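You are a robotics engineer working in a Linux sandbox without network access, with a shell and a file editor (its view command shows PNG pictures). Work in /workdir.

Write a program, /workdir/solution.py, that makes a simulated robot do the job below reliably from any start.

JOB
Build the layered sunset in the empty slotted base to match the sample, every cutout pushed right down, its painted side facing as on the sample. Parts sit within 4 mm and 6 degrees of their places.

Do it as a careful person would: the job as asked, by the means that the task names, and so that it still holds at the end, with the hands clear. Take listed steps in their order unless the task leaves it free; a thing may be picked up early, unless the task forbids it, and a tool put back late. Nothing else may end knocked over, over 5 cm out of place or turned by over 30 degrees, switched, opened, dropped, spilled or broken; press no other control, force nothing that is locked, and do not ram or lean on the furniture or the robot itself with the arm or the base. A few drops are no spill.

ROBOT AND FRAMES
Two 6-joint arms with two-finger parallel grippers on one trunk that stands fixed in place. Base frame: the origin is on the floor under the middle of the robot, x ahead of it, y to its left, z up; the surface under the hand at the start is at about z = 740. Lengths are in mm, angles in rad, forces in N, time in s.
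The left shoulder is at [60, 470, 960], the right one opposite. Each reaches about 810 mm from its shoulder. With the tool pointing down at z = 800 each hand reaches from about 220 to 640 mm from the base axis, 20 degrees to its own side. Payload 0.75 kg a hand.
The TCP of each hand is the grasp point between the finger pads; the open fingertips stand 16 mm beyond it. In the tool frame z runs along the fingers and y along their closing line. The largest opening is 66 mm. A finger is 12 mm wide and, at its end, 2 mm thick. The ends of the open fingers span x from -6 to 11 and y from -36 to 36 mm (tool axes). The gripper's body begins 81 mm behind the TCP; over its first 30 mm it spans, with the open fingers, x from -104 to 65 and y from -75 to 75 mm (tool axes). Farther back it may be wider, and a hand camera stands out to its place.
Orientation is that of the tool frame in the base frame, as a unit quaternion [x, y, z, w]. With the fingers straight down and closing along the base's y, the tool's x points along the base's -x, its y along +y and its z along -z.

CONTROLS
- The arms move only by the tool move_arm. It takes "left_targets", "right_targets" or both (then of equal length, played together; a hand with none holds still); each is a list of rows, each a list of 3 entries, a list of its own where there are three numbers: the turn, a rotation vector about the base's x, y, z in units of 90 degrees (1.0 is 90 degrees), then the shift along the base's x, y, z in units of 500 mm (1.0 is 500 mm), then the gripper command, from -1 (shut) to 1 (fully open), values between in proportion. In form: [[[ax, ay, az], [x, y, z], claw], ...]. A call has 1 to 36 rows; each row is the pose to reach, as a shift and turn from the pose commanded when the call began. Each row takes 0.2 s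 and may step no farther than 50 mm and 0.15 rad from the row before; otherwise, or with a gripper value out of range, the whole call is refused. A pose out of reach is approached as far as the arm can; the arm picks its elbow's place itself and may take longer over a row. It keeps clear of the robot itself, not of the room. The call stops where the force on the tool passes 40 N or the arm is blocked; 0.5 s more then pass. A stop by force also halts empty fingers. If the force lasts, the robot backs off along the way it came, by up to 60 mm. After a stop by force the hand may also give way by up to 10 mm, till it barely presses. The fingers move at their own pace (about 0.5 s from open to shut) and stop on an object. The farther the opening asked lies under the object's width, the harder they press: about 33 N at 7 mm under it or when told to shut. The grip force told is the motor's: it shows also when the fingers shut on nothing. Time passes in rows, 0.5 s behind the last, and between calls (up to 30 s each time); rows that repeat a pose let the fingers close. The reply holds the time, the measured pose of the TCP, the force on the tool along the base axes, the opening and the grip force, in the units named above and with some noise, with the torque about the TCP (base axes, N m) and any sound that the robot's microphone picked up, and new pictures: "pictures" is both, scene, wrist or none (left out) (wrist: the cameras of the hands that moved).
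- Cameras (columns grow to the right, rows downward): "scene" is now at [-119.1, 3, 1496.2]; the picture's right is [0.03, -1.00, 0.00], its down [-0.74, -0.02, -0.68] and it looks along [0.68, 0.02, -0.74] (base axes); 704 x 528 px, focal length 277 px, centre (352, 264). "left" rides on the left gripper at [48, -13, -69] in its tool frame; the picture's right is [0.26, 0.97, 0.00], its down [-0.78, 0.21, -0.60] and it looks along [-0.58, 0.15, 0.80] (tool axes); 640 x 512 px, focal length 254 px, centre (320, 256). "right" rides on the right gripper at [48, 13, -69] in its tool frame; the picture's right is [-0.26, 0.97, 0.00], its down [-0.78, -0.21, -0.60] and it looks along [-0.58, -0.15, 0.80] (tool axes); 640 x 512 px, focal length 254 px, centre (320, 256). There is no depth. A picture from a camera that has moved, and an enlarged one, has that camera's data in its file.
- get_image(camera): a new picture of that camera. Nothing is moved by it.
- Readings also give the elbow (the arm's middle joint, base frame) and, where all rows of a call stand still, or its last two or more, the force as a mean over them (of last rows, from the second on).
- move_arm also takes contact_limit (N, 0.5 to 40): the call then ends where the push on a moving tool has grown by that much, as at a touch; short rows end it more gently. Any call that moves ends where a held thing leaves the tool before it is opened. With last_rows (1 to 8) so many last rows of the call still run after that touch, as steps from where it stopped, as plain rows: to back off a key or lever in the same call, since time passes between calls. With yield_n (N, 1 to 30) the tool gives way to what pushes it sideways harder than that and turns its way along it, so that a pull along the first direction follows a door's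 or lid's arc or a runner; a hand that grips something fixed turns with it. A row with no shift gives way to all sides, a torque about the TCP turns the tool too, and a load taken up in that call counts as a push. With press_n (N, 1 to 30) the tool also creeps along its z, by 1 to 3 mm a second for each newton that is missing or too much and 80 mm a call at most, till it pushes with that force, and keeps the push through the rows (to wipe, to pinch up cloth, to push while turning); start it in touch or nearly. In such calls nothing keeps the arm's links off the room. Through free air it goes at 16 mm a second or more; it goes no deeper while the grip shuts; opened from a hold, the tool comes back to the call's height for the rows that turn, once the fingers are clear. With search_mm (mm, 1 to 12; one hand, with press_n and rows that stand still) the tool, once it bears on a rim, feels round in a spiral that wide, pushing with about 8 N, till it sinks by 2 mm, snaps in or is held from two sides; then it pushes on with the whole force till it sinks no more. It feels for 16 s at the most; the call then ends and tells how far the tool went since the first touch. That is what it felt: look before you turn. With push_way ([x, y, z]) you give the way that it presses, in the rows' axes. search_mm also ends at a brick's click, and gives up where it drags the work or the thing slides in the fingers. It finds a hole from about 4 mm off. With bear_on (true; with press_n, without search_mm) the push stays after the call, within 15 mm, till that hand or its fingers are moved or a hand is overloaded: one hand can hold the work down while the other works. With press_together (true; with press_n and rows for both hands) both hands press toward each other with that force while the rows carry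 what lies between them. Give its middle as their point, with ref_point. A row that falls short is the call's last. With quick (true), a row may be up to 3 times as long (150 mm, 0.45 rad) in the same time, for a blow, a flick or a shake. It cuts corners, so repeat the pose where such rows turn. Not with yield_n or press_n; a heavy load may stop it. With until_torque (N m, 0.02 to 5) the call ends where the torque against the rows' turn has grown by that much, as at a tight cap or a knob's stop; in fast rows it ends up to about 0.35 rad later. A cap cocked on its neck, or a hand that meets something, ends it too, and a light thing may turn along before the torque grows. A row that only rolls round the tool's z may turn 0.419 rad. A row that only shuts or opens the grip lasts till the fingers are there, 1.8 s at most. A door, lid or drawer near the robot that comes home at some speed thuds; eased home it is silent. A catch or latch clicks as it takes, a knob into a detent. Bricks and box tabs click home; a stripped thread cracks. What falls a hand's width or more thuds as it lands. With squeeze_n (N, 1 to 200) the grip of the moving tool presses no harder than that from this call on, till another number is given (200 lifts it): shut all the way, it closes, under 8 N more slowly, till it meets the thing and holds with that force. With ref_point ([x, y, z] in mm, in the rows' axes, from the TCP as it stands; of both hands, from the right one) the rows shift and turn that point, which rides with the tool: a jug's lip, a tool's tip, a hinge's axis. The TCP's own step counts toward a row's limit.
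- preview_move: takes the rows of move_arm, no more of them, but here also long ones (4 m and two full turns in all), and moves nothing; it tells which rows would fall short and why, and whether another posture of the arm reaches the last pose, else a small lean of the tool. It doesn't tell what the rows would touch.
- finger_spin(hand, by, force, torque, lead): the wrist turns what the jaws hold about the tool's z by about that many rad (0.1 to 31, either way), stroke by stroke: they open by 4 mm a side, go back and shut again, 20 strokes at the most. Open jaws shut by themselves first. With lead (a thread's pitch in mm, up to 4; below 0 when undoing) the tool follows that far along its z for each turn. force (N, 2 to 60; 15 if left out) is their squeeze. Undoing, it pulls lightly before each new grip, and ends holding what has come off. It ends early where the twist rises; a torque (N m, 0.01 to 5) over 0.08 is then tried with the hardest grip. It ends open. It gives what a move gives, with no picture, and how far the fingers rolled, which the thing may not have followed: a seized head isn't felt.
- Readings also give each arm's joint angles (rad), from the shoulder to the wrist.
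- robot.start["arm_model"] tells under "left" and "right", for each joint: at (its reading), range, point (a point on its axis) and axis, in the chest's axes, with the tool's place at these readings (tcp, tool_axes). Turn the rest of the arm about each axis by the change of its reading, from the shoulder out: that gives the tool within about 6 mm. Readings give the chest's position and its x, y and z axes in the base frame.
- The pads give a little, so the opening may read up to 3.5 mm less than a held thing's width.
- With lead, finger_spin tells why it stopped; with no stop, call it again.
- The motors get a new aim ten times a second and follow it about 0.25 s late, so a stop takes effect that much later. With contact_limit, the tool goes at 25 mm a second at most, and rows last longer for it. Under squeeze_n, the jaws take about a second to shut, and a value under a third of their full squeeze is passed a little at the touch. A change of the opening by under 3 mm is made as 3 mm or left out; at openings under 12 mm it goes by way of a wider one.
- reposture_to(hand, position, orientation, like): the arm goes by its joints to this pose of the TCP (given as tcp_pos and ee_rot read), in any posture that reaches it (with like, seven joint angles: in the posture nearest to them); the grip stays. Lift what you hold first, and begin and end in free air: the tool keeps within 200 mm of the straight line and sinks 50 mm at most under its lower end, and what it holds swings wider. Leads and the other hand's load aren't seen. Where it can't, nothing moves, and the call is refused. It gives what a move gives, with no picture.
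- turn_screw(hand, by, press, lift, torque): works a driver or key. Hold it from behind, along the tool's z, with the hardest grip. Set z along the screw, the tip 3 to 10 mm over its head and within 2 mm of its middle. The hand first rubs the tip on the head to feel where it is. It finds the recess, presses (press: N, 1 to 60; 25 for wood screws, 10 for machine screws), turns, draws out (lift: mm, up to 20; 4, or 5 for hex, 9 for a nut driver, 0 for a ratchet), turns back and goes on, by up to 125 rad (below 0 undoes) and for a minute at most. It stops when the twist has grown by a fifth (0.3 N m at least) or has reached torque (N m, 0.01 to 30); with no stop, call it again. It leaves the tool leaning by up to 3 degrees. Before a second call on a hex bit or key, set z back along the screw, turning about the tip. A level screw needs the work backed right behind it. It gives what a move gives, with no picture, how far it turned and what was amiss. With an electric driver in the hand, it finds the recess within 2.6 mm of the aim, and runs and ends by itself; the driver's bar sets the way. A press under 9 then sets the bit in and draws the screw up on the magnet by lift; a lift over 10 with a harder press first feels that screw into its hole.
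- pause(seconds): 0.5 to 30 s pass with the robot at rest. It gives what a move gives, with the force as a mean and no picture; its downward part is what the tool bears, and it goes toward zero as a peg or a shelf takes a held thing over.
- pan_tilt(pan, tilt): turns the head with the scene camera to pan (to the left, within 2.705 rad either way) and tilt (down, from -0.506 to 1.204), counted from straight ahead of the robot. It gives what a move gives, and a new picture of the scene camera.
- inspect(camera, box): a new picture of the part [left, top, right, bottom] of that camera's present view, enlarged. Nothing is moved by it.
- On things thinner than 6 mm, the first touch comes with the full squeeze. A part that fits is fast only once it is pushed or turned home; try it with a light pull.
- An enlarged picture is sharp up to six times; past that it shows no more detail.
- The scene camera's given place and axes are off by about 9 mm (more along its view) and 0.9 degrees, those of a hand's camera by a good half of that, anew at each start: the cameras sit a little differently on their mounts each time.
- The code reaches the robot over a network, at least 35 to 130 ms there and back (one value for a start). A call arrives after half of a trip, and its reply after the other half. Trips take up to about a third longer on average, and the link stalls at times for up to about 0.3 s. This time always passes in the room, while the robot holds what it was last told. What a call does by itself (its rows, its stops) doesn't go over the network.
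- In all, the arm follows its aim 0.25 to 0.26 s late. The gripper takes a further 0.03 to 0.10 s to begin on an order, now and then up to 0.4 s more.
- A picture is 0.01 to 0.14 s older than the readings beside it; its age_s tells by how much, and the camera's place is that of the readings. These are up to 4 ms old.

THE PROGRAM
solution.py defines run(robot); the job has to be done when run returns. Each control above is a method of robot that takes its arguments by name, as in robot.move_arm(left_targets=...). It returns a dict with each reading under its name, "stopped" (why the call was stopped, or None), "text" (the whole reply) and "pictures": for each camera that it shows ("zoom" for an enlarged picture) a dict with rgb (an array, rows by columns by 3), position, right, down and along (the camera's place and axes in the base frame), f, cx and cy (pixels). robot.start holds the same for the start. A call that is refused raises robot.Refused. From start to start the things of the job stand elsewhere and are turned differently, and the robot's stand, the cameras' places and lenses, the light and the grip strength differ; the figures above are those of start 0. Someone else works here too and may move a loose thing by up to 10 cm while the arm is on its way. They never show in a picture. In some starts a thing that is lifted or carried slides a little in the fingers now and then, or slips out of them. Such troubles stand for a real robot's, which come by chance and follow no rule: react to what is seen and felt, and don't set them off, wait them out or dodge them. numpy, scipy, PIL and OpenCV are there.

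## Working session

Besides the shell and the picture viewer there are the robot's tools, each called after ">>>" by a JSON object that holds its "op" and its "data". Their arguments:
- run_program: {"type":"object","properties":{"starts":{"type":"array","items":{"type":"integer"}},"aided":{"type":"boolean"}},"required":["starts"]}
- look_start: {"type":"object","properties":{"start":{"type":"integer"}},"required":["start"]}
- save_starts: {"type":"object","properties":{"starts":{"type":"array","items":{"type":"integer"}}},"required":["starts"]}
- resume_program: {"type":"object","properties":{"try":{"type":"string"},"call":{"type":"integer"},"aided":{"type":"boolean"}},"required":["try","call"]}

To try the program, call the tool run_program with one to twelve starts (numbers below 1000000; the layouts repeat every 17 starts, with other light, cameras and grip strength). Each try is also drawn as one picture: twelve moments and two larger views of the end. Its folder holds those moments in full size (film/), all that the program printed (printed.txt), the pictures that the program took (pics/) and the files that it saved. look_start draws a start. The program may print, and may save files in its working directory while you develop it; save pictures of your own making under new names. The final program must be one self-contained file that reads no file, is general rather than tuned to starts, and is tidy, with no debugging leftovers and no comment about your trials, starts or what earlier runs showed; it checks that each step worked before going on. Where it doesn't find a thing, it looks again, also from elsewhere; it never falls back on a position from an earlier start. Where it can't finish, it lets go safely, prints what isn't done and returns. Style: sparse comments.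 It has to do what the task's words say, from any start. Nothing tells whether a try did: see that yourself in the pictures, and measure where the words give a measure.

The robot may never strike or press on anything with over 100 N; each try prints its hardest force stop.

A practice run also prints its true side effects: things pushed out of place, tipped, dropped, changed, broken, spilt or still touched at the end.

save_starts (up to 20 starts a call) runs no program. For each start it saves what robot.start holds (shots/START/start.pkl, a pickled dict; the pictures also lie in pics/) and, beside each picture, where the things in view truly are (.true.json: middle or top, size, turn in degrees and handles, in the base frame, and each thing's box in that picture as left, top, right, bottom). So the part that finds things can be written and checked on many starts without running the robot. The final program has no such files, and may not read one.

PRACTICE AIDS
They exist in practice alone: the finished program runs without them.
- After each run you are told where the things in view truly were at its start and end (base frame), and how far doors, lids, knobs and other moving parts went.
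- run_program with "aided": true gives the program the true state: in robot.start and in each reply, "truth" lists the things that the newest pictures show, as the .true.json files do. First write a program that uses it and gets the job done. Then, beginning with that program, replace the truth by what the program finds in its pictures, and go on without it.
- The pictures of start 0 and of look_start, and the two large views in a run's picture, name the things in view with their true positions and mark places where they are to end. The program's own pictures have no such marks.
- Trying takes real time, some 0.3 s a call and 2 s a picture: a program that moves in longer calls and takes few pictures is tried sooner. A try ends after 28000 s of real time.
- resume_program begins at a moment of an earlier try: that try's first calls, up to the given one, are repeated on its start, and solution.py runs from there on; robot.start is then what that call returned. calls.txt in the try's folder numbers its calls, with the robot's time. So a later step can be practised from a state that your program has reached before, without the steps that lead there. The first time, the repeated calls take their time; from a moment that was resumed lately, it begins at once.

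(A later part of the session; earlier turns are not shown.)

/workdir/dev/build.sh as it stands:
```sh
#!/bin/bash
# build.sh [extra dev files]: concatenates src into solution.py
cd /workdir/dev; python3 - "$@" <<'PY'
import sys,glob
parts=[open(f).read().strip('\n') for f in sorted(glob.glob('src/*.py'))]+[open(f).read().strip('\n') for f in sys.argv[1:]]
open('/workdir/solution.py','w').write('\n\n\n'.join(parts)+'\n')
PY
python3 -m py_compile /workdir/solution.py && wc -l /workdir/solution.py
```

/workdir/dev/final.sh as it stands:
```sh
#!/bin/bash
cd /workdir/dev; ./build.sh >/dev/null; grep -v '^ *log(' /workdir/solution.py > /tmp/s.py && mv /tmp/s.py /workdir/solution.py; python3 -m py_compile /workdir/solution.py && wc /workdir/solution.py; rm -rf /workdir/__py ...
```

>>> {"op": "run_program", "data": {"starts": [304,400,401,402,403,404,405,406], "aided": true}}

```text
start 304: the program ran to its end; ended at 568 s after 243 calls; force stops 0; side effects: none; picture: runs/049_start304/film.png
truly, at the start (base frame, mm): slotted base middle [442.0, 127.0, 752.0], turned -57.0 degrees; sky panel middle [486.0, 445.0, 828.0], turned -92.0 degrees; lighthouse cutout middle [435.0, 542.0, 793.0], turned -92.0 degrees; cloud cutout middle [431.0, 457.0, 804.0], turned -92.0 degrees; tall pine cutout middle [427.0, 362.0, 791.0], turned -92.0 degrees; hill cutout middle [378.0, 504.0, 773.0], turned -92.0 degrees; short pine cutout middle [373.0, 369.0, 779.0], turned -92.0 degrees; mountain cutout middle [346.0, -211.0, 788.0], turned -80.0 degrees; sun cutout middle [276.0, -132.0, 804.0], turned -80.0 degrees; sailboat cutout middle [292.0, -220.0, 788.0], turned -80.0 degrees; cloud cutout middle [307.0, -309.0, 804.0], turned -80.0 degrees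; wave cutout middle [238.0, -230.0, 763.0], turned -80.0 degrees; drying block middle [431.0, 447.0, 750.0], turned -92.0 degrees; drying block middle [292.0, -220.0, 750.0], turned -80.0 degrees; glued sunset sample middle [699.0, 54.0, 862.0], turned -84.0 degrees
truly, at the end (base frame, mm): slotted base middle [295.0, 69.0, 752.0], turned -80.0 degrees; sky panel middle [350.0, 79.0, 832.0], turned -80.0 degrees; lighthouse cutout middle [283.0, -26.0, 797.0], turned -80.0 degrees; cloud cutout middle [311.0, 141.0, 808.0], turned -80.0 degrees; tall pine cutout middle [223.0, 157.0, 795.0], turned -80.0 degrees; hill cutout middle [256.0, 130.0, 777.0], turned -80.0 degrees; short pine cutout middle [232.0, 105.0, 783.0], turned -80.0 degrees; mountain cutout middle [295.0, 69.0, 792.0], turned -80.0 degrees; sun cutout middle [323.0, 74.0, 808.0], turned -80.0 degrees; sailboat cutout middle [272.0, 38.0, 792.0], turned -80.0 degrees; cloud cutout middle [334.0, 7.0, 808.0], turned -81.0 degrees; wave cutout middle [248.0, 8.0, 767.0], turned -80.0 degrees; drying block middle [430.0, 447.0, 750.0], turned -92.0 degrees; drying block middle [291.0, -221.0, 750.0], turned -80.0 degrees
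The sunset is built.
calls 243 cpu 104 placed 11 fell []

start 400: the program ran to its end; ended at 634 s after 242 calls; force stops 0; side effects: none; picture: runs/049_start400/film.png
truly, at the start (base frame, mm): slotted base middle [448.0, -5.0, 752.0], turned 36.0 degrees; sky panel middle [366.0, 308.0, 828.0], turned -97.0 degrees; lighthouse cutout middle [323.0, 409.0, 793.0], turned -97.0 degrees; cloud cutout middle [313.0, 325.0, 804.0], turned -97.0 degrees; tall pine cutout middle [301.0, 230.0, 791.0], turned -97.0 degrees; hill cutout middle [263.0, 376.0, 773.0], turned -97.0 degrees; short pine cutout middle [247.0, 242.0, 779.0], turned -97.0 degrees; mountain cutout middle [457.0, -286.0, 788.0], turned -74.0 degrees; sun cutout middle [379.0, -215.0, 804.0], turned -74.0 degrees; sailboat cutout middle [404.0, -301.0, 788.0], turned -74.0 degrees; cloud cutout middle [430.0, -388.0, 804.0], turned -74.0 degrees; wave cutout middle [351.0, -317.0, 763.0], turned -74.0 degrees; drying block middle [311.0, 315.0, 750.0], turned -97.0 degrees; drying block middle [404.0, -301.0, 750.0], turned -74.0 degrees; glued sunset sample middle [713.0, -30.0, 862.0], turned -96.0 degrees
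truly, at the end (base frame, mm): slotted base middle [318.0, 18.0, 752.0], turned 62.0 degrees; sky panel middle [269.0, 45.0, 832.0], turned 62.0 degrees; lighthouse cutout middle [386.0, 87.0, 798.0], turned 62.0 degrees; cloud cutout middle [325.0, 92.0, 808.0], turned 62.0 degrees; tall pine cutout middle [322.0, -94.0, 795.0], turned 62.0 degrees; hill cutout middle [312.0, -53.0, 777.0], turned 62.0 degrees; short pine cutout middle [346.0, -48.0, 783.0], turned 62.0 degrees; mountain cutout middle [318.0, 18.0, 792.0], turned 62.0 degrees; sun cutout middle [294.0, 31.0, 808.0], turned 62.0 degrees; sailboat cutout middle [355.0, 28.0, 792.0], turned 62.0 degrees; cloud cutout middle [262.0, -29.0, 808.0], turned 62.0 degrees; wave cutout middle [392.0, 38.0, 767.0], turned 62.0 degrees; drying block middle [311.0, 316.0, 750.0], turned -97.0 degrees; drying block middle [401.0, -303.0, 750.0], turned -73.0 degrees
Looking again: the base is not where it was
The sunset is built.
calls 242 cpu 101 placed 11 fell []

start 401: the program ran to its end; ended at 549 s after 246 calls; force stops 0; side effects: none; picture: runs/049_start401/film.png
truly, at the start (base frame, mm): slotted base middle [427.0, -1.0, 752.0], turned -37.0 degrees; sky panel middle [341.0, 320.0, 828.0], turned -95.0 degrees; lighthouse cutout middle [294.0, 419.0, 793.0], turned -95.0 degrees; cloud cutout middle [287.0, 335.0, 804.0], turned -95.0 degrees; tall pine cutout middle [279.0, 240.0, 791.0], turned -95.0 degrees; hill cutout middle [236.0, 384.0, 773.0], turned -95.0 degrees; short pine cutout middle [224.0, 250.0, 779.0], turned -95.0 degrees; mountain cutout middle [437.0, -347.0, 788.0], turned -110.0 degrees; sun cutout middle [416.0, -244.0, 804.0], turned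 -110.0 degrees; sailboat cutout middle [386.0, -328.0, 788.0], turned -110.0 degrees; cloud cutout middle [355.0, -413.0, 804.0], turned -110.0 degrees; wave cutout middle [334.0, -309.0, 763.0], turned -110.0 degrees; drying block middle [286.0, 325.0, 750.0], turned -95.0 degrees; drying block middle [386.0, -328.0, 750.0], turned -110.0 degrees
truly, at the end (base frame, mm): slotted base middle [328.0, -12.0, 752.0], turned -69.0 degrees; sky panel middle [380.0, 8.0, 832.0], turned -69.0 degrees; lighthouse cutout middle [334.0, -108.0, 797.0], turned -69.0 degrees; cloud cutout middle [329.0, 62.0, 808.0], turned -69.0 degrees; tall pine cutout middle [241.0, 60.0, 795.0], turned -69.0 degrees; hill cutout middle [278.0, 40.0, 777.0], turned -69.0 degrees; short pine cutout middle [259.0, 11.0, 783.0], turned -68.0 degrees; mountain cutout middle [328.0, -13.0, 792.0], turned -69.0 degrees; sun cutout middle [354.0, -2.0, 808.0], turned -69.0 degrees; sailboat cutout middle [311.0, -47.0, 792.0], turned -69.0 degrees; cloud cutout middle [378.0, -66.0, 808.0], turned -70.0 degrees; wave cutout middle [294.0, -81.0, 767.0], turned -69.0 degrees; drying block middle [283.0, 325.0, 750.0], turned -95.0 degrees; drying block middle [384.0, -329.0, 750.0], turned -110.0 degrees
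The sunset is built.
calls 246 cpu 94 placed 11 fell []

start 402: the program ran to its end; ended at 665 s after 244 calls; force stops 0; side effects: none; picture: runs/049_start402/film.png
truly, at the start (base frame, mm): slotted base middle [369.0, 66.0, 752.0], turned 90.0 degrees; sky panel middle [421.0, 416.0, 828.0], turned -84.0 degrees; lighthouse cutout middle [356.0, 505.0, 793.0], turned -84.0 degrees; cloud cutout middle [365.0, 421.0, 804.0], turned -84.0 degrees; tall pine cutout middle [375.0, 326.0, 791.0], turned -84.0 degrees; hill cutout middle [306.0, 460.0, 773.0], turned -84.0 degrees; short pine cutout middle [319.0, 325.0, 779.0], turned -84.0 degrees; mountain cutout middle [537.0, -248.0, 788.0], turned -109.0 degrees; sun cutout middle [515.0, -145.0, 804.0], turned -109.0 degrees; sailboat cutout middle [485.0, -230.0, 788.0], turned -109.0 degrees; cloud cutout middle [456.0, -315.0, 804.0], turned -109.0 degrees; wave cutout middle [434.0, -211.0, 763.0], turned -109.0 degrees; drying block middle [366.0, 411.0, 750.0], turned -84.0 degrees; drying block middle [485.0, -230.0, 750.0], turned -109.0 degrees; glued sunset sample middle [593.0, 166.0, 862.0], turned -70.0 degrees
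truly, at the end (base frame, mm): slotted base middle [270.0, -39.0, 752.0], turned 93.0 degrees; sky panel middle [214.0, -42.0, 832.0], turned 93.0 degrees; lighthouse cutout middle [293.0, 54.0, 797.0], turned 93.0 degrees; cloud cutout middle [239.0, 27.0, 808.0], turned 93.0 degrees; tall pine cutout middle [331.0, -134.0, 795.0], turned 93.0 degrees; hill cutout middle [301.0, -104.0, 777.0], turned 93.0 degrees; short pine cutout middle [328.0, -82.0, 783.0], turned 93.0 degrees; mountain cutout middle [270.0, -40.0, 792.0], turned 93.0 degrees; sun cutout middle [242.0, -41.0, 808.0], turned 93.0 degrees; sailboat cutout middle [297.0, -12.0, 792.0], turned 93.0 degrees; cloud cutout middle [245.0, -109.0, 808.0], turned 93.0 degrees; wave cutout middle [323.0, 15.0, 767.0], turned 93.0 degrees; drying block middle [365.0, 411.0, 750.0], turned -84.0 degrees
The sunset is built.
calls 244 cpu 98 placed 11 fell []

start 403: the program ran to its end; ended at 538 s after 224 calls; force stops 0; side effects: none; picture: runs/049_start403/film.png
truly, at the start (base frame, mm): slotted base middle [345.0, 44.0, 752.0], turned -170.0 degrees; sky panel middle [363.0, 348.0, 828.0], turned -73.0 degrees; lighthouse cutout middle [282.0, 423.0, 793.0], turned -73.0 degrees; cloud cutout middle [307.0, 341.0, 804.0], turned -73.0 degrees; tall pine cutout middle [335.0, 250.0, 791.0], turned -73.0 degrees; hill cutout middle [242.0, 368.0, 773.0], turned -73.0 degrees; short pine cutout middle [281.0, 239.0, 779.0], turned -73.0 degrees; mountain cutout middle [476.0, -299.0, 788.0], turned -106.0 degrees; sun cutout middle [449.0, -197.0, 804.0], turned -106.0 degrees; sailboat cutout middle [424.0, -283.0, 788.0], turned -106.0 degrees; cloud cutout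 middle [399.0, -370.0, 804.0], turned -106.0 degrees; wave cutout middle [371.0, -268.0, 763.0], turned -106.0 degrees; drying block middle [310.0, 332.0, 750.0], turned -73.0 degrees; glued sunset sample middle [631.0, 139.0, 862.0], turned -102.0 degrees; drying block middle [424.0, -283.0, 750.0], turned -106.0 degrees
truly, at the end (base frame, mm): slotted base middle [344.0, 44.0, 752.0], turned -169.0 degrees; sky panel middle [354.0, -11.0, 832.0], turned -169.0 degrees; lighthouse cutout middle [248.0, 55.0, 798.0], turned -169.0 degrees; cloud cutout middle [416.0, 29.0, 808.0], turned -169.0 degrees; tall pine cutout middle [430.0, 117.0, 795.0], turned -169.0 degrees; hill cutout middle [404.0, 84.0, 777.0], turned -169.0 degrees; short pine cutout middle [379.0, 108.0, 783.0], turned -169.0 degrees; mountain cutout middle [344.0, 44.0, 792.0], turned -169.0 degrees; sun cutout middle [349.0, 16.0, 808.0], turned -170.0 degrees; sailboat cutout middle [313.0, 67.0, 792.0], turned -169.0 degrees; cloud cutout middle [282.0, 4.0, 808.0], turned -170.0 degrees; wave cutout middle [283.0, 89.0, 767.0], turned -169.0 degrees; drying block middle [309.0, 333.0, 750.0], turned -73.0 degrees; drying block middle [419.0, -284.0, 750.0], turned -107.0 degrees
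The sunset is built.
calls 224 cpu 83 placed 11 fell []

start 404: the program ran to its end; ended at 599 s after 241 calls; force stops 0; side effects: none; picture: runs/049_start404/film.png
truly, at the start (base frame, mm): slotted base middle [430.0, 125.0, 752.0], turned 176.0 degrees; sky panel middle [441.0, 447.0, 828.0], turned -64.0 degrees; lighthouse cutout middle [349.0, 508.0, 793.0], turned -64.0 degrees; cloud cutout middle [387.0, 432.0, 804.0], turned -64.0 degrees; tall pine cutout middle [429.0, 347.0, 791.0], turned -64.0 degrees; hill cutout middle [318.0, 448.0, 773.0], turned -64.0 degrees; short pine cutout middle [377.0, 327.0, 779.0], turned -64.0 degrees; mountain cutout middle [443.0, -106.0, 788.0], turned -66.0 degrees; sun cutout middle [357.0, -46.0, 804.0], turned -66.0 degrees; sailboat cutout middle [393.0, -128.0, 788.0], turned -66.0 degrees; cloud cutout middle [429.0, -210.0, 804.0], turned -66.0 degrees; wave cutout middle [343.0, -150.0, 763.0], turned -66.0 degrees; drying block middle [393.0, -128.0, 750.0], turned -66.0 degrees; drying block middle [391.0, 423.0, 750.0], turned -64.0 degrees
truly, at the end (base frame, mm): slotted base middle [333.0, 157.0, 752.0], turned -162.0 degrees; sky panel middle [351.0, 104.0, 832.0], turned -162.0 degrees; lighthouse cutout middle [238.0, 155.0, 797.0], turned -162.0 degrees; cloud cutout middle [407.0, 151.0, 808.0], turned -162.0 degrees; tall pine cutout middle [408.0, 241.0, 795.0], turned -162.0 degrees; hill cutout middle [388.0, 204.0, 777.0], turned -162.0 degrees; short pine cutout middle [360.0, 224.0, 783.0], turned -162.0 degrees; mountain cutout middle [334.0, 157.0, 792.0], turned -162.0 degrees; sun cutout middle [343.0, 130.0, 808.0], turned -162.0 degrees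; sailboat cutout middle [300.0, 175.0, 792.0], turned -162.0 degrees; cloud cutout middle [277.0, 109.0, 808.0], turned -162.0 degrees; wave cutout middle [267.0, 194.0, 767.0], turned -162.0 degrees; drying block middle [391.0, 423.0, 750.0], turned -64.0 degrees
Looking again: the base is not where it was
The sunset is built.
calls 241 cpu 90 placed 11 fell []

start 405: the program ran to its end; ended at 669 s after 275 calls; force stops 0; side effects: none; picture: runs/049_start405/film.png
truly, at the start (base frame, mm): slotted base middle [497.0, 16.0, 752.0], turned 175.0 degrees; sky panel middle [478.0, 305.0, 828.0], turned -94.0 degrees; lighthouse cutout middle [430.0, 404.0, 793.0], turned -94.0 degrees; cloud cutout middle [424.0, 319.0, 804.0], turned -94.0 degrees; tall pine cutout middle [417.0, 224.0, 791.0], turned -94.0 degrees; hill cutout middle [372.0, 368.0, 773.0], turned -94.0 degrees; short pine cutout middle [363.0, 233.0, 779.0], turned -94.0 degrees; mountain cutout middle [671.0, -330.0, 788.0], turned -94.0 degrees; sun cutout middle [622.0, -237.0, 804.0], turned -94.0 degrees; sailboat cutout middle [616.0, -327.0, 788.0], turned -94.0 degrees; cloud cutout middle [611.0, -417.0, 804.0], turned -94.0 degrees; wave cutout middle [561.0, -324.0, 763.0], turned -94.0 degrees; drying block middle [423.0, 309.0, 750.0], turned -94.0 degrees
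truly, at the end (base frame, mm): slotted base middle [378.0, -20.0, 752.0], turned 172.0 degrees; sky panel middle [370.0, -75.0, 832.0], turned 172.0 degrees; lighthouse cutout middle [290.0, 20.0, 797.0], turned 172.0 degrees; cloud cutout middle [307.0, -38.0, 808.0], turned 172.0 degrees; tall pine cutout middle [482.0, 23.0, 795.0], turned 172.0 degrees; hill cutout middle [447.0, -1.0, 777.0], turned 172.0 degrees; short pine cutout middle [431.0, 30.0, 783.0], turned 172.0 degrees; mountain cutout middle [378.0, -20.0, 792.0], turned 172.0 degrees; sun cutout middle [375.0, -47.0, 809.0], turned 172.0 degrees; sailboat cutout middle [356.0, 12.0, 792.0], turned 172.0 degrees; cloud cutout middle [441.0, -56.0, 808.0], turned 172.0 degrees; wave cutout middle [334.0, 43.0, 768.0], turned 172.0 degrees; drying block middle [423.0, 310.0, 750.0], turned -94.0 degrees
Looking again: the base is not where it was
The sunset is built.
calls 275 cpu 100 placed 11 fell []

start 406: the program ran to its end; ended at 543 s after 225 calls; force stops 0; side effects: none; picture: runs/049_start406/film.png
truly, at the start (base frame, mm): slotted base middle [442.0, 127.0, 752.0], turned -57.0 degrees; sky panel middle [486.0, 445.0, 828.0], turned -92.0 degrees; lighthouse cutout middle [434.0, 542.0, 793.0], turned -92.0 degrees; cloud cutout middle [431.0, 457.0, 804.0], turned -92.0 degrees; tall pine cutout middle [427.0, 362.0, 791.0], turned -92.0 degrees; hill cutout middle [378.0, 504.0, 773.0], turned -92.0 degrees; short pine cutout middle [372.0, 370.0, 779.0], turned -92.0 degrees; mountain cutout middle [346.0, -210.0, 788.0], turned -80.0 degrees; sun cutout middle [276.0, -131.0, 804.0], turned -80.0 degrees; sailboat cutout middle [292.0, -220.0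, 788.0], turned -80.0 degrees; cloud cutout middle [307.0, -309.0, 804.0], turned -80.0 degrees; wave cutout middle [238.0, -230.0, 763.0], turned -80.0 degrees; drying block middle [292.0, -220.0, 750.0], turned -80.0 degrees; drying block middle [431.0, 447.0, 750.0], turned -92.0 degrees; glued sunset sample middle [699.0, 54.0, 862.0], turned -84.0 degrees
truly, at the end (base frame, mm): slotted base middle [295.0, 68.0, 752.0], turned -77.0 degrees; sky panel middle [349.0, 81.0, 832.0], turned -77.0 degrees; lighthouse cutout middle [289.0, -28.0, 797.0], turned -77.0 degrees; cloud cutout middle [306.0, 141.0, 808.0], turned -76.0 degrees; tall pine cutout middle [218.0, 150.0, 795.0], turned -77.0 degrees; hill cutout middle [253.0, 126.0, 777.0], turned -76.0 degrees; short pine cutout middle [230.0, 100.0, 783.0], turned -77.0 degrees; mountain cutout middle [295.0, 67.0, 792.0], turned -77.0 degrees; sun cutout middle [322.0, 74.0, 808.0], turned -77.0 degrees; sailboat cutout middle [274.0, 35.0, 792.0], turned -77.0 degrees; cloud cutout middle [338.0, 8.0, 808.0], turned -77.0 degrees; wave cutout middle [253.0, 4.0, 767.0], turned -77.0 degrees; drying block middle [429.0, 447.0, 750.0], turned -92.0 degrees; drying block middle [290.0, -222.0, 750.0], turned -80.0 degrees
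Looking again: the base is not where it was
The sunset is built.
calls 225 cpu 98 placed 11 fell []
```

```bash
cd /workdir/runs; for d in 049_start*; do [ -d $d ] && echo $d leans $(grep -c LEANS $d/log.txt) inserts $(grep -c INSERT $d/log.txt) hovers $(grep -c HOVER $d/log.txt) side $(grep -c SIDE $d/log.txt) $(grep FINGERS $d/log.txt | awk -F'[][]' '{print "["$2"]"}'); done; grep -n -A45 "INSERT sky" 049_start304/log.txt | grep -v "parts\|sight base" | cut -c1-150 | head -44; for s in 400 404 405 406; do echo == $s; grep -B7 -A9 "TROUBLE" 049_start$s/log.txt | grep -v parts | cut -c1-200; done
```

```text
049_start304 leans 3 inserts 11 hovers 28 side 22 [ 1.9 -7.6 1.5 0.5 -0.1 0.1] [-3.5 2.9 -0.9 0.2 -0.4 0.5]
049_start400 leans 0 inserts 11 hovers 17 side 21 [-6.4 -0.9 -3.5 0.5 -0.1 -0.1] [ 0.7 2. 3. -0.4 0. -0.3]
049_start401 leans 0 inserts 11 hovers 35 side 24 [ 2.7 1.8 -2.8 -0.1 -0.2 0.4] [ 1.1 1.5 -5.4 0.1 0. -0.1]
049_start402 leans 0 inserts 11 hovers 17 side 16 [-1.8 -1.3 0.8 -0.2 -0.1 0.3] [-3.4 4.5 -4.1 0.3 0.3 -0.4]
049_start403 leans 0 inserts 11 hovers 20 side 18 [ 2.7 -0.7 -5.8 0.4 0. 0.1] [ 0.5 -4.6 1.8 0.3 -0.1 -0.4]
049_start404 leans 1 inserts 11 hovers 35 side 8 [ 1.1 1.8 1.2 -0.2 -0.1 0.1] [ 0.8 1.2 -1.1 -0.6 0.3 -0.1]
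049_start405 leans 1 inserts 11 hovers 48 side 13 [ 1.4 -5.2 -9.2 0.3 -0.1 0.6] [-3.9 0.3 4.2 -0. 0. 0.2]
049_start406 leans 0 inserts 11 hovers 22 side 15 [-6.9 0.2 6.2 0.3 -0.6 0.5] [ 7.2 0.4 -2.8 -0.3 0.3 -0.5]
645: INSERT sky D 476
646-  #212 l n22 miss [-0.3 -0.4  0.7] [-1  0 -3  1  1  2] [-1  1 -1  1 -1 -1] 
649-  #213 l n9 miss [ 0.7 -0.2  0.7] [ 3  1 -4 -4  3  0] [ 1  1  1 -1 -1  1] 
652-   #213 piece sky 0.62 n193 [ 0.  -0.3 -0.1  0.2 -0.   0.2]
653-   #213 piece sky 0.83 n295 [ 0.9  0.9 -1.3  2.4 -1.9  0.8]
654-    LEANS [ 5.1  6.1 -1.2  2.4 -1.9  0.8]
655-   #213 piece sky 0.64 n200 [-0.7 -0.2 -3.1  0.   0.7  0.2]
656-    scores 0.34 0.43 [-2.3 -0.2 -3.  -0.2  0.7  0.1]
657-    SIDE None 0.57 board 0.81 piece 0.98 n493 [-0.3  0.2 -3.8  0.   0.3 -0.1]
658-   #214 piece sky 0.90 n305 [-0.   0.9  0.1  2.2  0.   0.7]
659-    LEANS [-0.1  5.8  0.2  2.2  0.   0.7]
660-   #214 piece sky 0.57 n178 [-0.  -0.   0.1 -0.   0.   0.1]
661-   #214 TAB [[-0.7, -0.5, 15.2], [-0.7, 0.8, 14.7]] [-0.   0.2  0.5] w 5.3 F [-0.4, 1.4, 0.3]
662-  #215 l n3 miss [0.1 0.9 1.8] [ 1 -6  3  2  0 -4] [ 0  1  1 -1 -1  1] 
663-    HOVER [[-0.6, 0.2, 5.2], [-0.6, 0.9, 5.5]]
664-  #216 l n3 miss [0.2 0.5 0.8] [ 0 -3  3  1 -2  1] [ 0  1  1 -1 -1  1] 
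665-    HOVER [[-0.2, 0.7, 4.1], [-0.2, 0.5, 4.4]]
666-  #217 l n5 miss [ 2.3 -0.6  7.1] [  1 -10  -8   5   5  -4] [ 0  1  1 -1 -1  1] 
669-   #217 piece sky 0.56 n179 [-0.   0.3  0.1  0.3  0.   0.1]
670-   #217 piece sky 0.85 n320 [ 1.   1.2  2.4  2.3 -1.4  0.8]
671-    LEANS [ 4.2  6.4  2.5  2.3 -1.4  0.8]
672-   #217 piece sky 0.53 n167 [-0.6  0.2  0.4 -0.   1.   0.1]
673-    scores 0.40 0.37 [-2.8 -0.9  0.4 -0.3  1.   0. ]
674-    SIDE None 0.55 board 0.80 piece 0.98 n520 [ 1.1  0.   0.3 -1.3  0.7 -0.3]
675-   #218 piece sky 0.76 n242 [-0.1 -0.5  0.   0.   0.1  0.1]
676-   #218 TAB [[0.9, 1.0, 0.3], [0.9, 1.4, -0.2]] [-0.3  0.2  0.1] w 5.3 F [0.2, 1.9, 12.2]
677-  #219 l n3 miss [-0.2  2.4 -4.2] [ 3  5  5  0  2 -1] [-1 -1 -1  1  1 -1] 
680-   #219 piece sky 0.71 n223 [-0.1  0.   0.1  0.3  0.1 -0. ]
681-   #219 piece sky 0.72 n224 [-1.1 -0.   0.6  0.3  0.3  0. ]
682-    scores 0.47 0.51 [-1.6 -0.   0.5  0.   0.2  0.1]
683-    SIDE None 0.57 board 0.81 piece 0.97 n503 [ 0.3  0.1  0.6  0.1 -0.1 -0.1]
684-   #220 piece sky 0.69 n218 [-0.1 -0.2  0.  -0.1  0.1  0. ]
685-   #220 TAB [[-3.5, -0.2, 13.2], [-3.5, 0.2, 11.8]] [-0.1  0.5  0.1] w 5.3 F [-0.3, -0.2, -3.4]
686-  #221 l n3 miss [-0.4  0.7  0.2] [ 2 -4  6 -4 -4  8] [ 0  1  1 -1 -1  1] 
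687-    HOVER [[-0.3, -0.1, 3.5], [-0.3, -0.7, 4.0]]
688-  #222 l n5 miss [-0.3  0.2  0.9] [-2 -1 -1  5  3 -8] [-1  1  1  1 -1 -1] 
== 400
SLIDE [450.7  -6.6  35.6] -> [324.7  21.4  65.6]
  HANDLE right [ 15.6 -67.5   0. ] [0.39, 0.0, -0.92] 5
  #24 r n11 miss [-4.2  1.2 -1.8] [ 9 -1  5 -7  6  4] [ 1  1 -1 -1  1 -1] 
   #24 sight base 1.00 n236 [-0.4 -0.6 -0.3 -0.1  0.1 -0. ]
  #25 r n9 miss [ 3.6 -0.1  3.1] [-4 -2 -4 -4 -4  8] [-1  1  1 -1 -1  1] 
TROUBLE #25 the base is not where it was
   #25 sight base 0.17 n43 [-0.6  3.7 -0.5 -0.1 -0.   0.2]
SLID [450.5  -6.6  35.6]
  #26 r n26 miss [ 1.6  0.4 -0.4] [ 2  5 -2  0 -2 -2] [-1 -1  1  1  1 -1] 
  scene base 0.98
  scene block 1 0.87
  scene block 2 0.85
  scene sample 0.81
SURVEY [('base', array([477.7,  43.2,  32.7])), ('block 1', array([314.3, 313.7, -97. ])), ('block 2', array([ 405.5, -303.3,  -73.8])), ('sample', array([716.8, -32.6, -95.7]))] 160.0
SLIDE [477.7  43.2  32.7] -> [323.7  15.2  62.7]
== 404
  HANDLE left [ 90.3 -67.5   0. ] [0.09, 0.0, -1.0] 5
  #24 r n20 miss [ 0.3 -2.   1. ] [-8  0 -4 -2  2 -7] [-1 -1  1 -1  1 -1] 
  #25 l n19 miss [ 3.2  2.3 -1.9] [ 7 10 -8  5  6  2] [-1  1 -1 -1 -1  1] 
   #25 sight base 0.99 n269 [-0.5  0.1  0.  -0.1  0.1 -0. ]
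  #26 l n9 miss [ 1.9 -0.7  0.1] [  1   6 -11   3   8   9] [-1  1  1 -1 -1  1] 
TROUBLE #26 the base is not where it was
   #26 sight base 0.23 n72 [-0.6  5.   0.3 -0.3 -0.1 -0.2]
SLID [440.1 126.6 176.3]
  #27 l n30 miss [-1.7  1.3  0.2] [ 4 -8  4  3  0 -2] [ 1 -1  1  1  1 -1] 
  scene base 0.88
  scene block 1 0.88
  scene block 2 0.85
  scene sample 0.79
SURVEY [('base', array([ 502.2,  134.4, -183.3])), ('block 1', array([402.8, 423.5, -63.7])), ('block 2', array([ 405. , -128.3,  -66. ])), ('sample', array([753.1,  80.1, -81. ]))] 160.0
SLIDE [ 502.2  134.4 -183.3] -> [ 348.2  148.4 -163.3]
== 405
  HANDLE left [ 89.7 -67.5   0. ] [-0.09, 0.0, -1.0] 5
  #24 r n20 miss [-3.7  0.6  0.3] [  5 -15   8  -1   2   7] [-1 -1  1 -1  1 -1] 
  #25 l n19 miss [-1.7  0.1 -1.4] [-1 -4 11 -3 -7  2] [-1  1 -1  1 -1 -1] 
   #25 sight base 1.00 n296 [-0.5  0.4 -0.3  0.1 -0.   0. ]
  #26 l n9 miss [ 3.7  0.6 -0. ] [  6   6 -11   1   4   2] [ 1  1  1  1 -1 -1] 
TROUBLE #26 the base is not where it was
   #26 sight base 0.17 n51 [ 1.3 -0.7 -0.7  0.   0.  -0. ]
SLID [499.5  22.1 175.7]
  #27 l n30 miss [ 1.6 -0.  -0.8] [ 3  8 -3 -3  0  3] [ 1 -1  1 -1  1  1] 
  scene base 1.0
  scene block 1 0.84
  scene block 2 0.85
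  scene sample 0.69
SURVEY [('base', array([452. ,  53.1, 173.6])), ('block 1', array([421.9, 314.6, -93.7])), ('block 2', array([ 620.7, -320.2,  -93.1])), ('sample', array([823.5,  25.6, -75.9]))] 270.0
SLIDE [452.   53.1 173.6] -> [382.   -2.9 173.6]
== 406
  HANDLE left [81.6 67.5  0. ] [0.39, 0.0, -0.92] 7
  #24 r n20 miss [ 0.  -0.1 -0.6] [-1  3  0  1  2 -7] [-1 -1 -1  1  1 -1] 
  #25 l n15 miss [-1.3  0.8 -6.1] [  0   0  18  -1 -14  -1] [-1  1 -1 -1 -1 -1] 
   #25 sight base 0.99 n170 [ 0.8 -0.4 -0.   0.  -0.   0.1]
  #26 l n9 miss [ 2.4 -0.8  1.9] [  0   5 -16   6  10  -6] [ 0  1  1 -1 -1  1] 
TROUBLE #26 the base is not where it was
   #26 sight base 0.16 n50 [-0.3  3.3 -1.3 -0.1 -0.2 -0. ]
SLID [437.  130.3 -56.7]
  #27 l n26 miss [-0.8 -2.4 -0.4] [-5 -4  4 -7 -1 -2] [ 1 -1  1  1  1  1] 
  scene base 1.0
  scene block 1 0.87
  scene block 2 0.82
  scene sample 0.8
SURVEY [('base', array([381.6, 120.8, -58.2])), ('block 1', array([425. , 448.8, -91.9])), ('block 2', array([ 291.4, -220.8,  -79.5])), ('sample', array([699.3,  57. , -82.9]))] 160.0
SLIDE [381.6 120.8 -58.2] -> [297.6  64.8 -78.2]
```

```bash
cd /workdir/dev; cp -r src src_bak11; ./final.sh; cp /workdir/solution.py solution_v2.py; md5sum /workdir/solution.py; diff solution_v1.py solution_v2.py
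```

```text
  2225  14285 111159 /workdir/solution.py
2bd8de340da2993b8f1307f1242d6852  /workdir/solution.py
1727a1728,1734
>     def sight_gripped(self, arm, at, sigmas):
>         """The fit of the held piece. The pads keep it from leaning, though seen edge-on it may seem to."""
>         fit = self.sight_piece(arm, arm.held, at, sigmas)
>         if abs(place(inv(at) @ fit.T, arm.held.shape.feet)[:, 1]).max() > 2:
>             fit = self.sight_piece(arm, arm.held, at, sigmas * [1, 1, 1, 0.01, 1, 1])
>         return fit
> 
1731,1732c1738
<         fit = self.sight_piece(arm, piece, piece.taken, firm)
<         slid = self.sight_piece(arm, piece, piece.at, SLIDING)
---
>         fit, slid = self.sight_gripped(arm, piece.taken, firm), self.sight_gripped(arm, piece.at, SLIDING)
1739c1745
<             piece.taken = piece.at = self.sight_piece(arm, piece, found, firm).T
---
>             piece.taken = piece.at = self.sight_gripped(arm, found, firm).T
```

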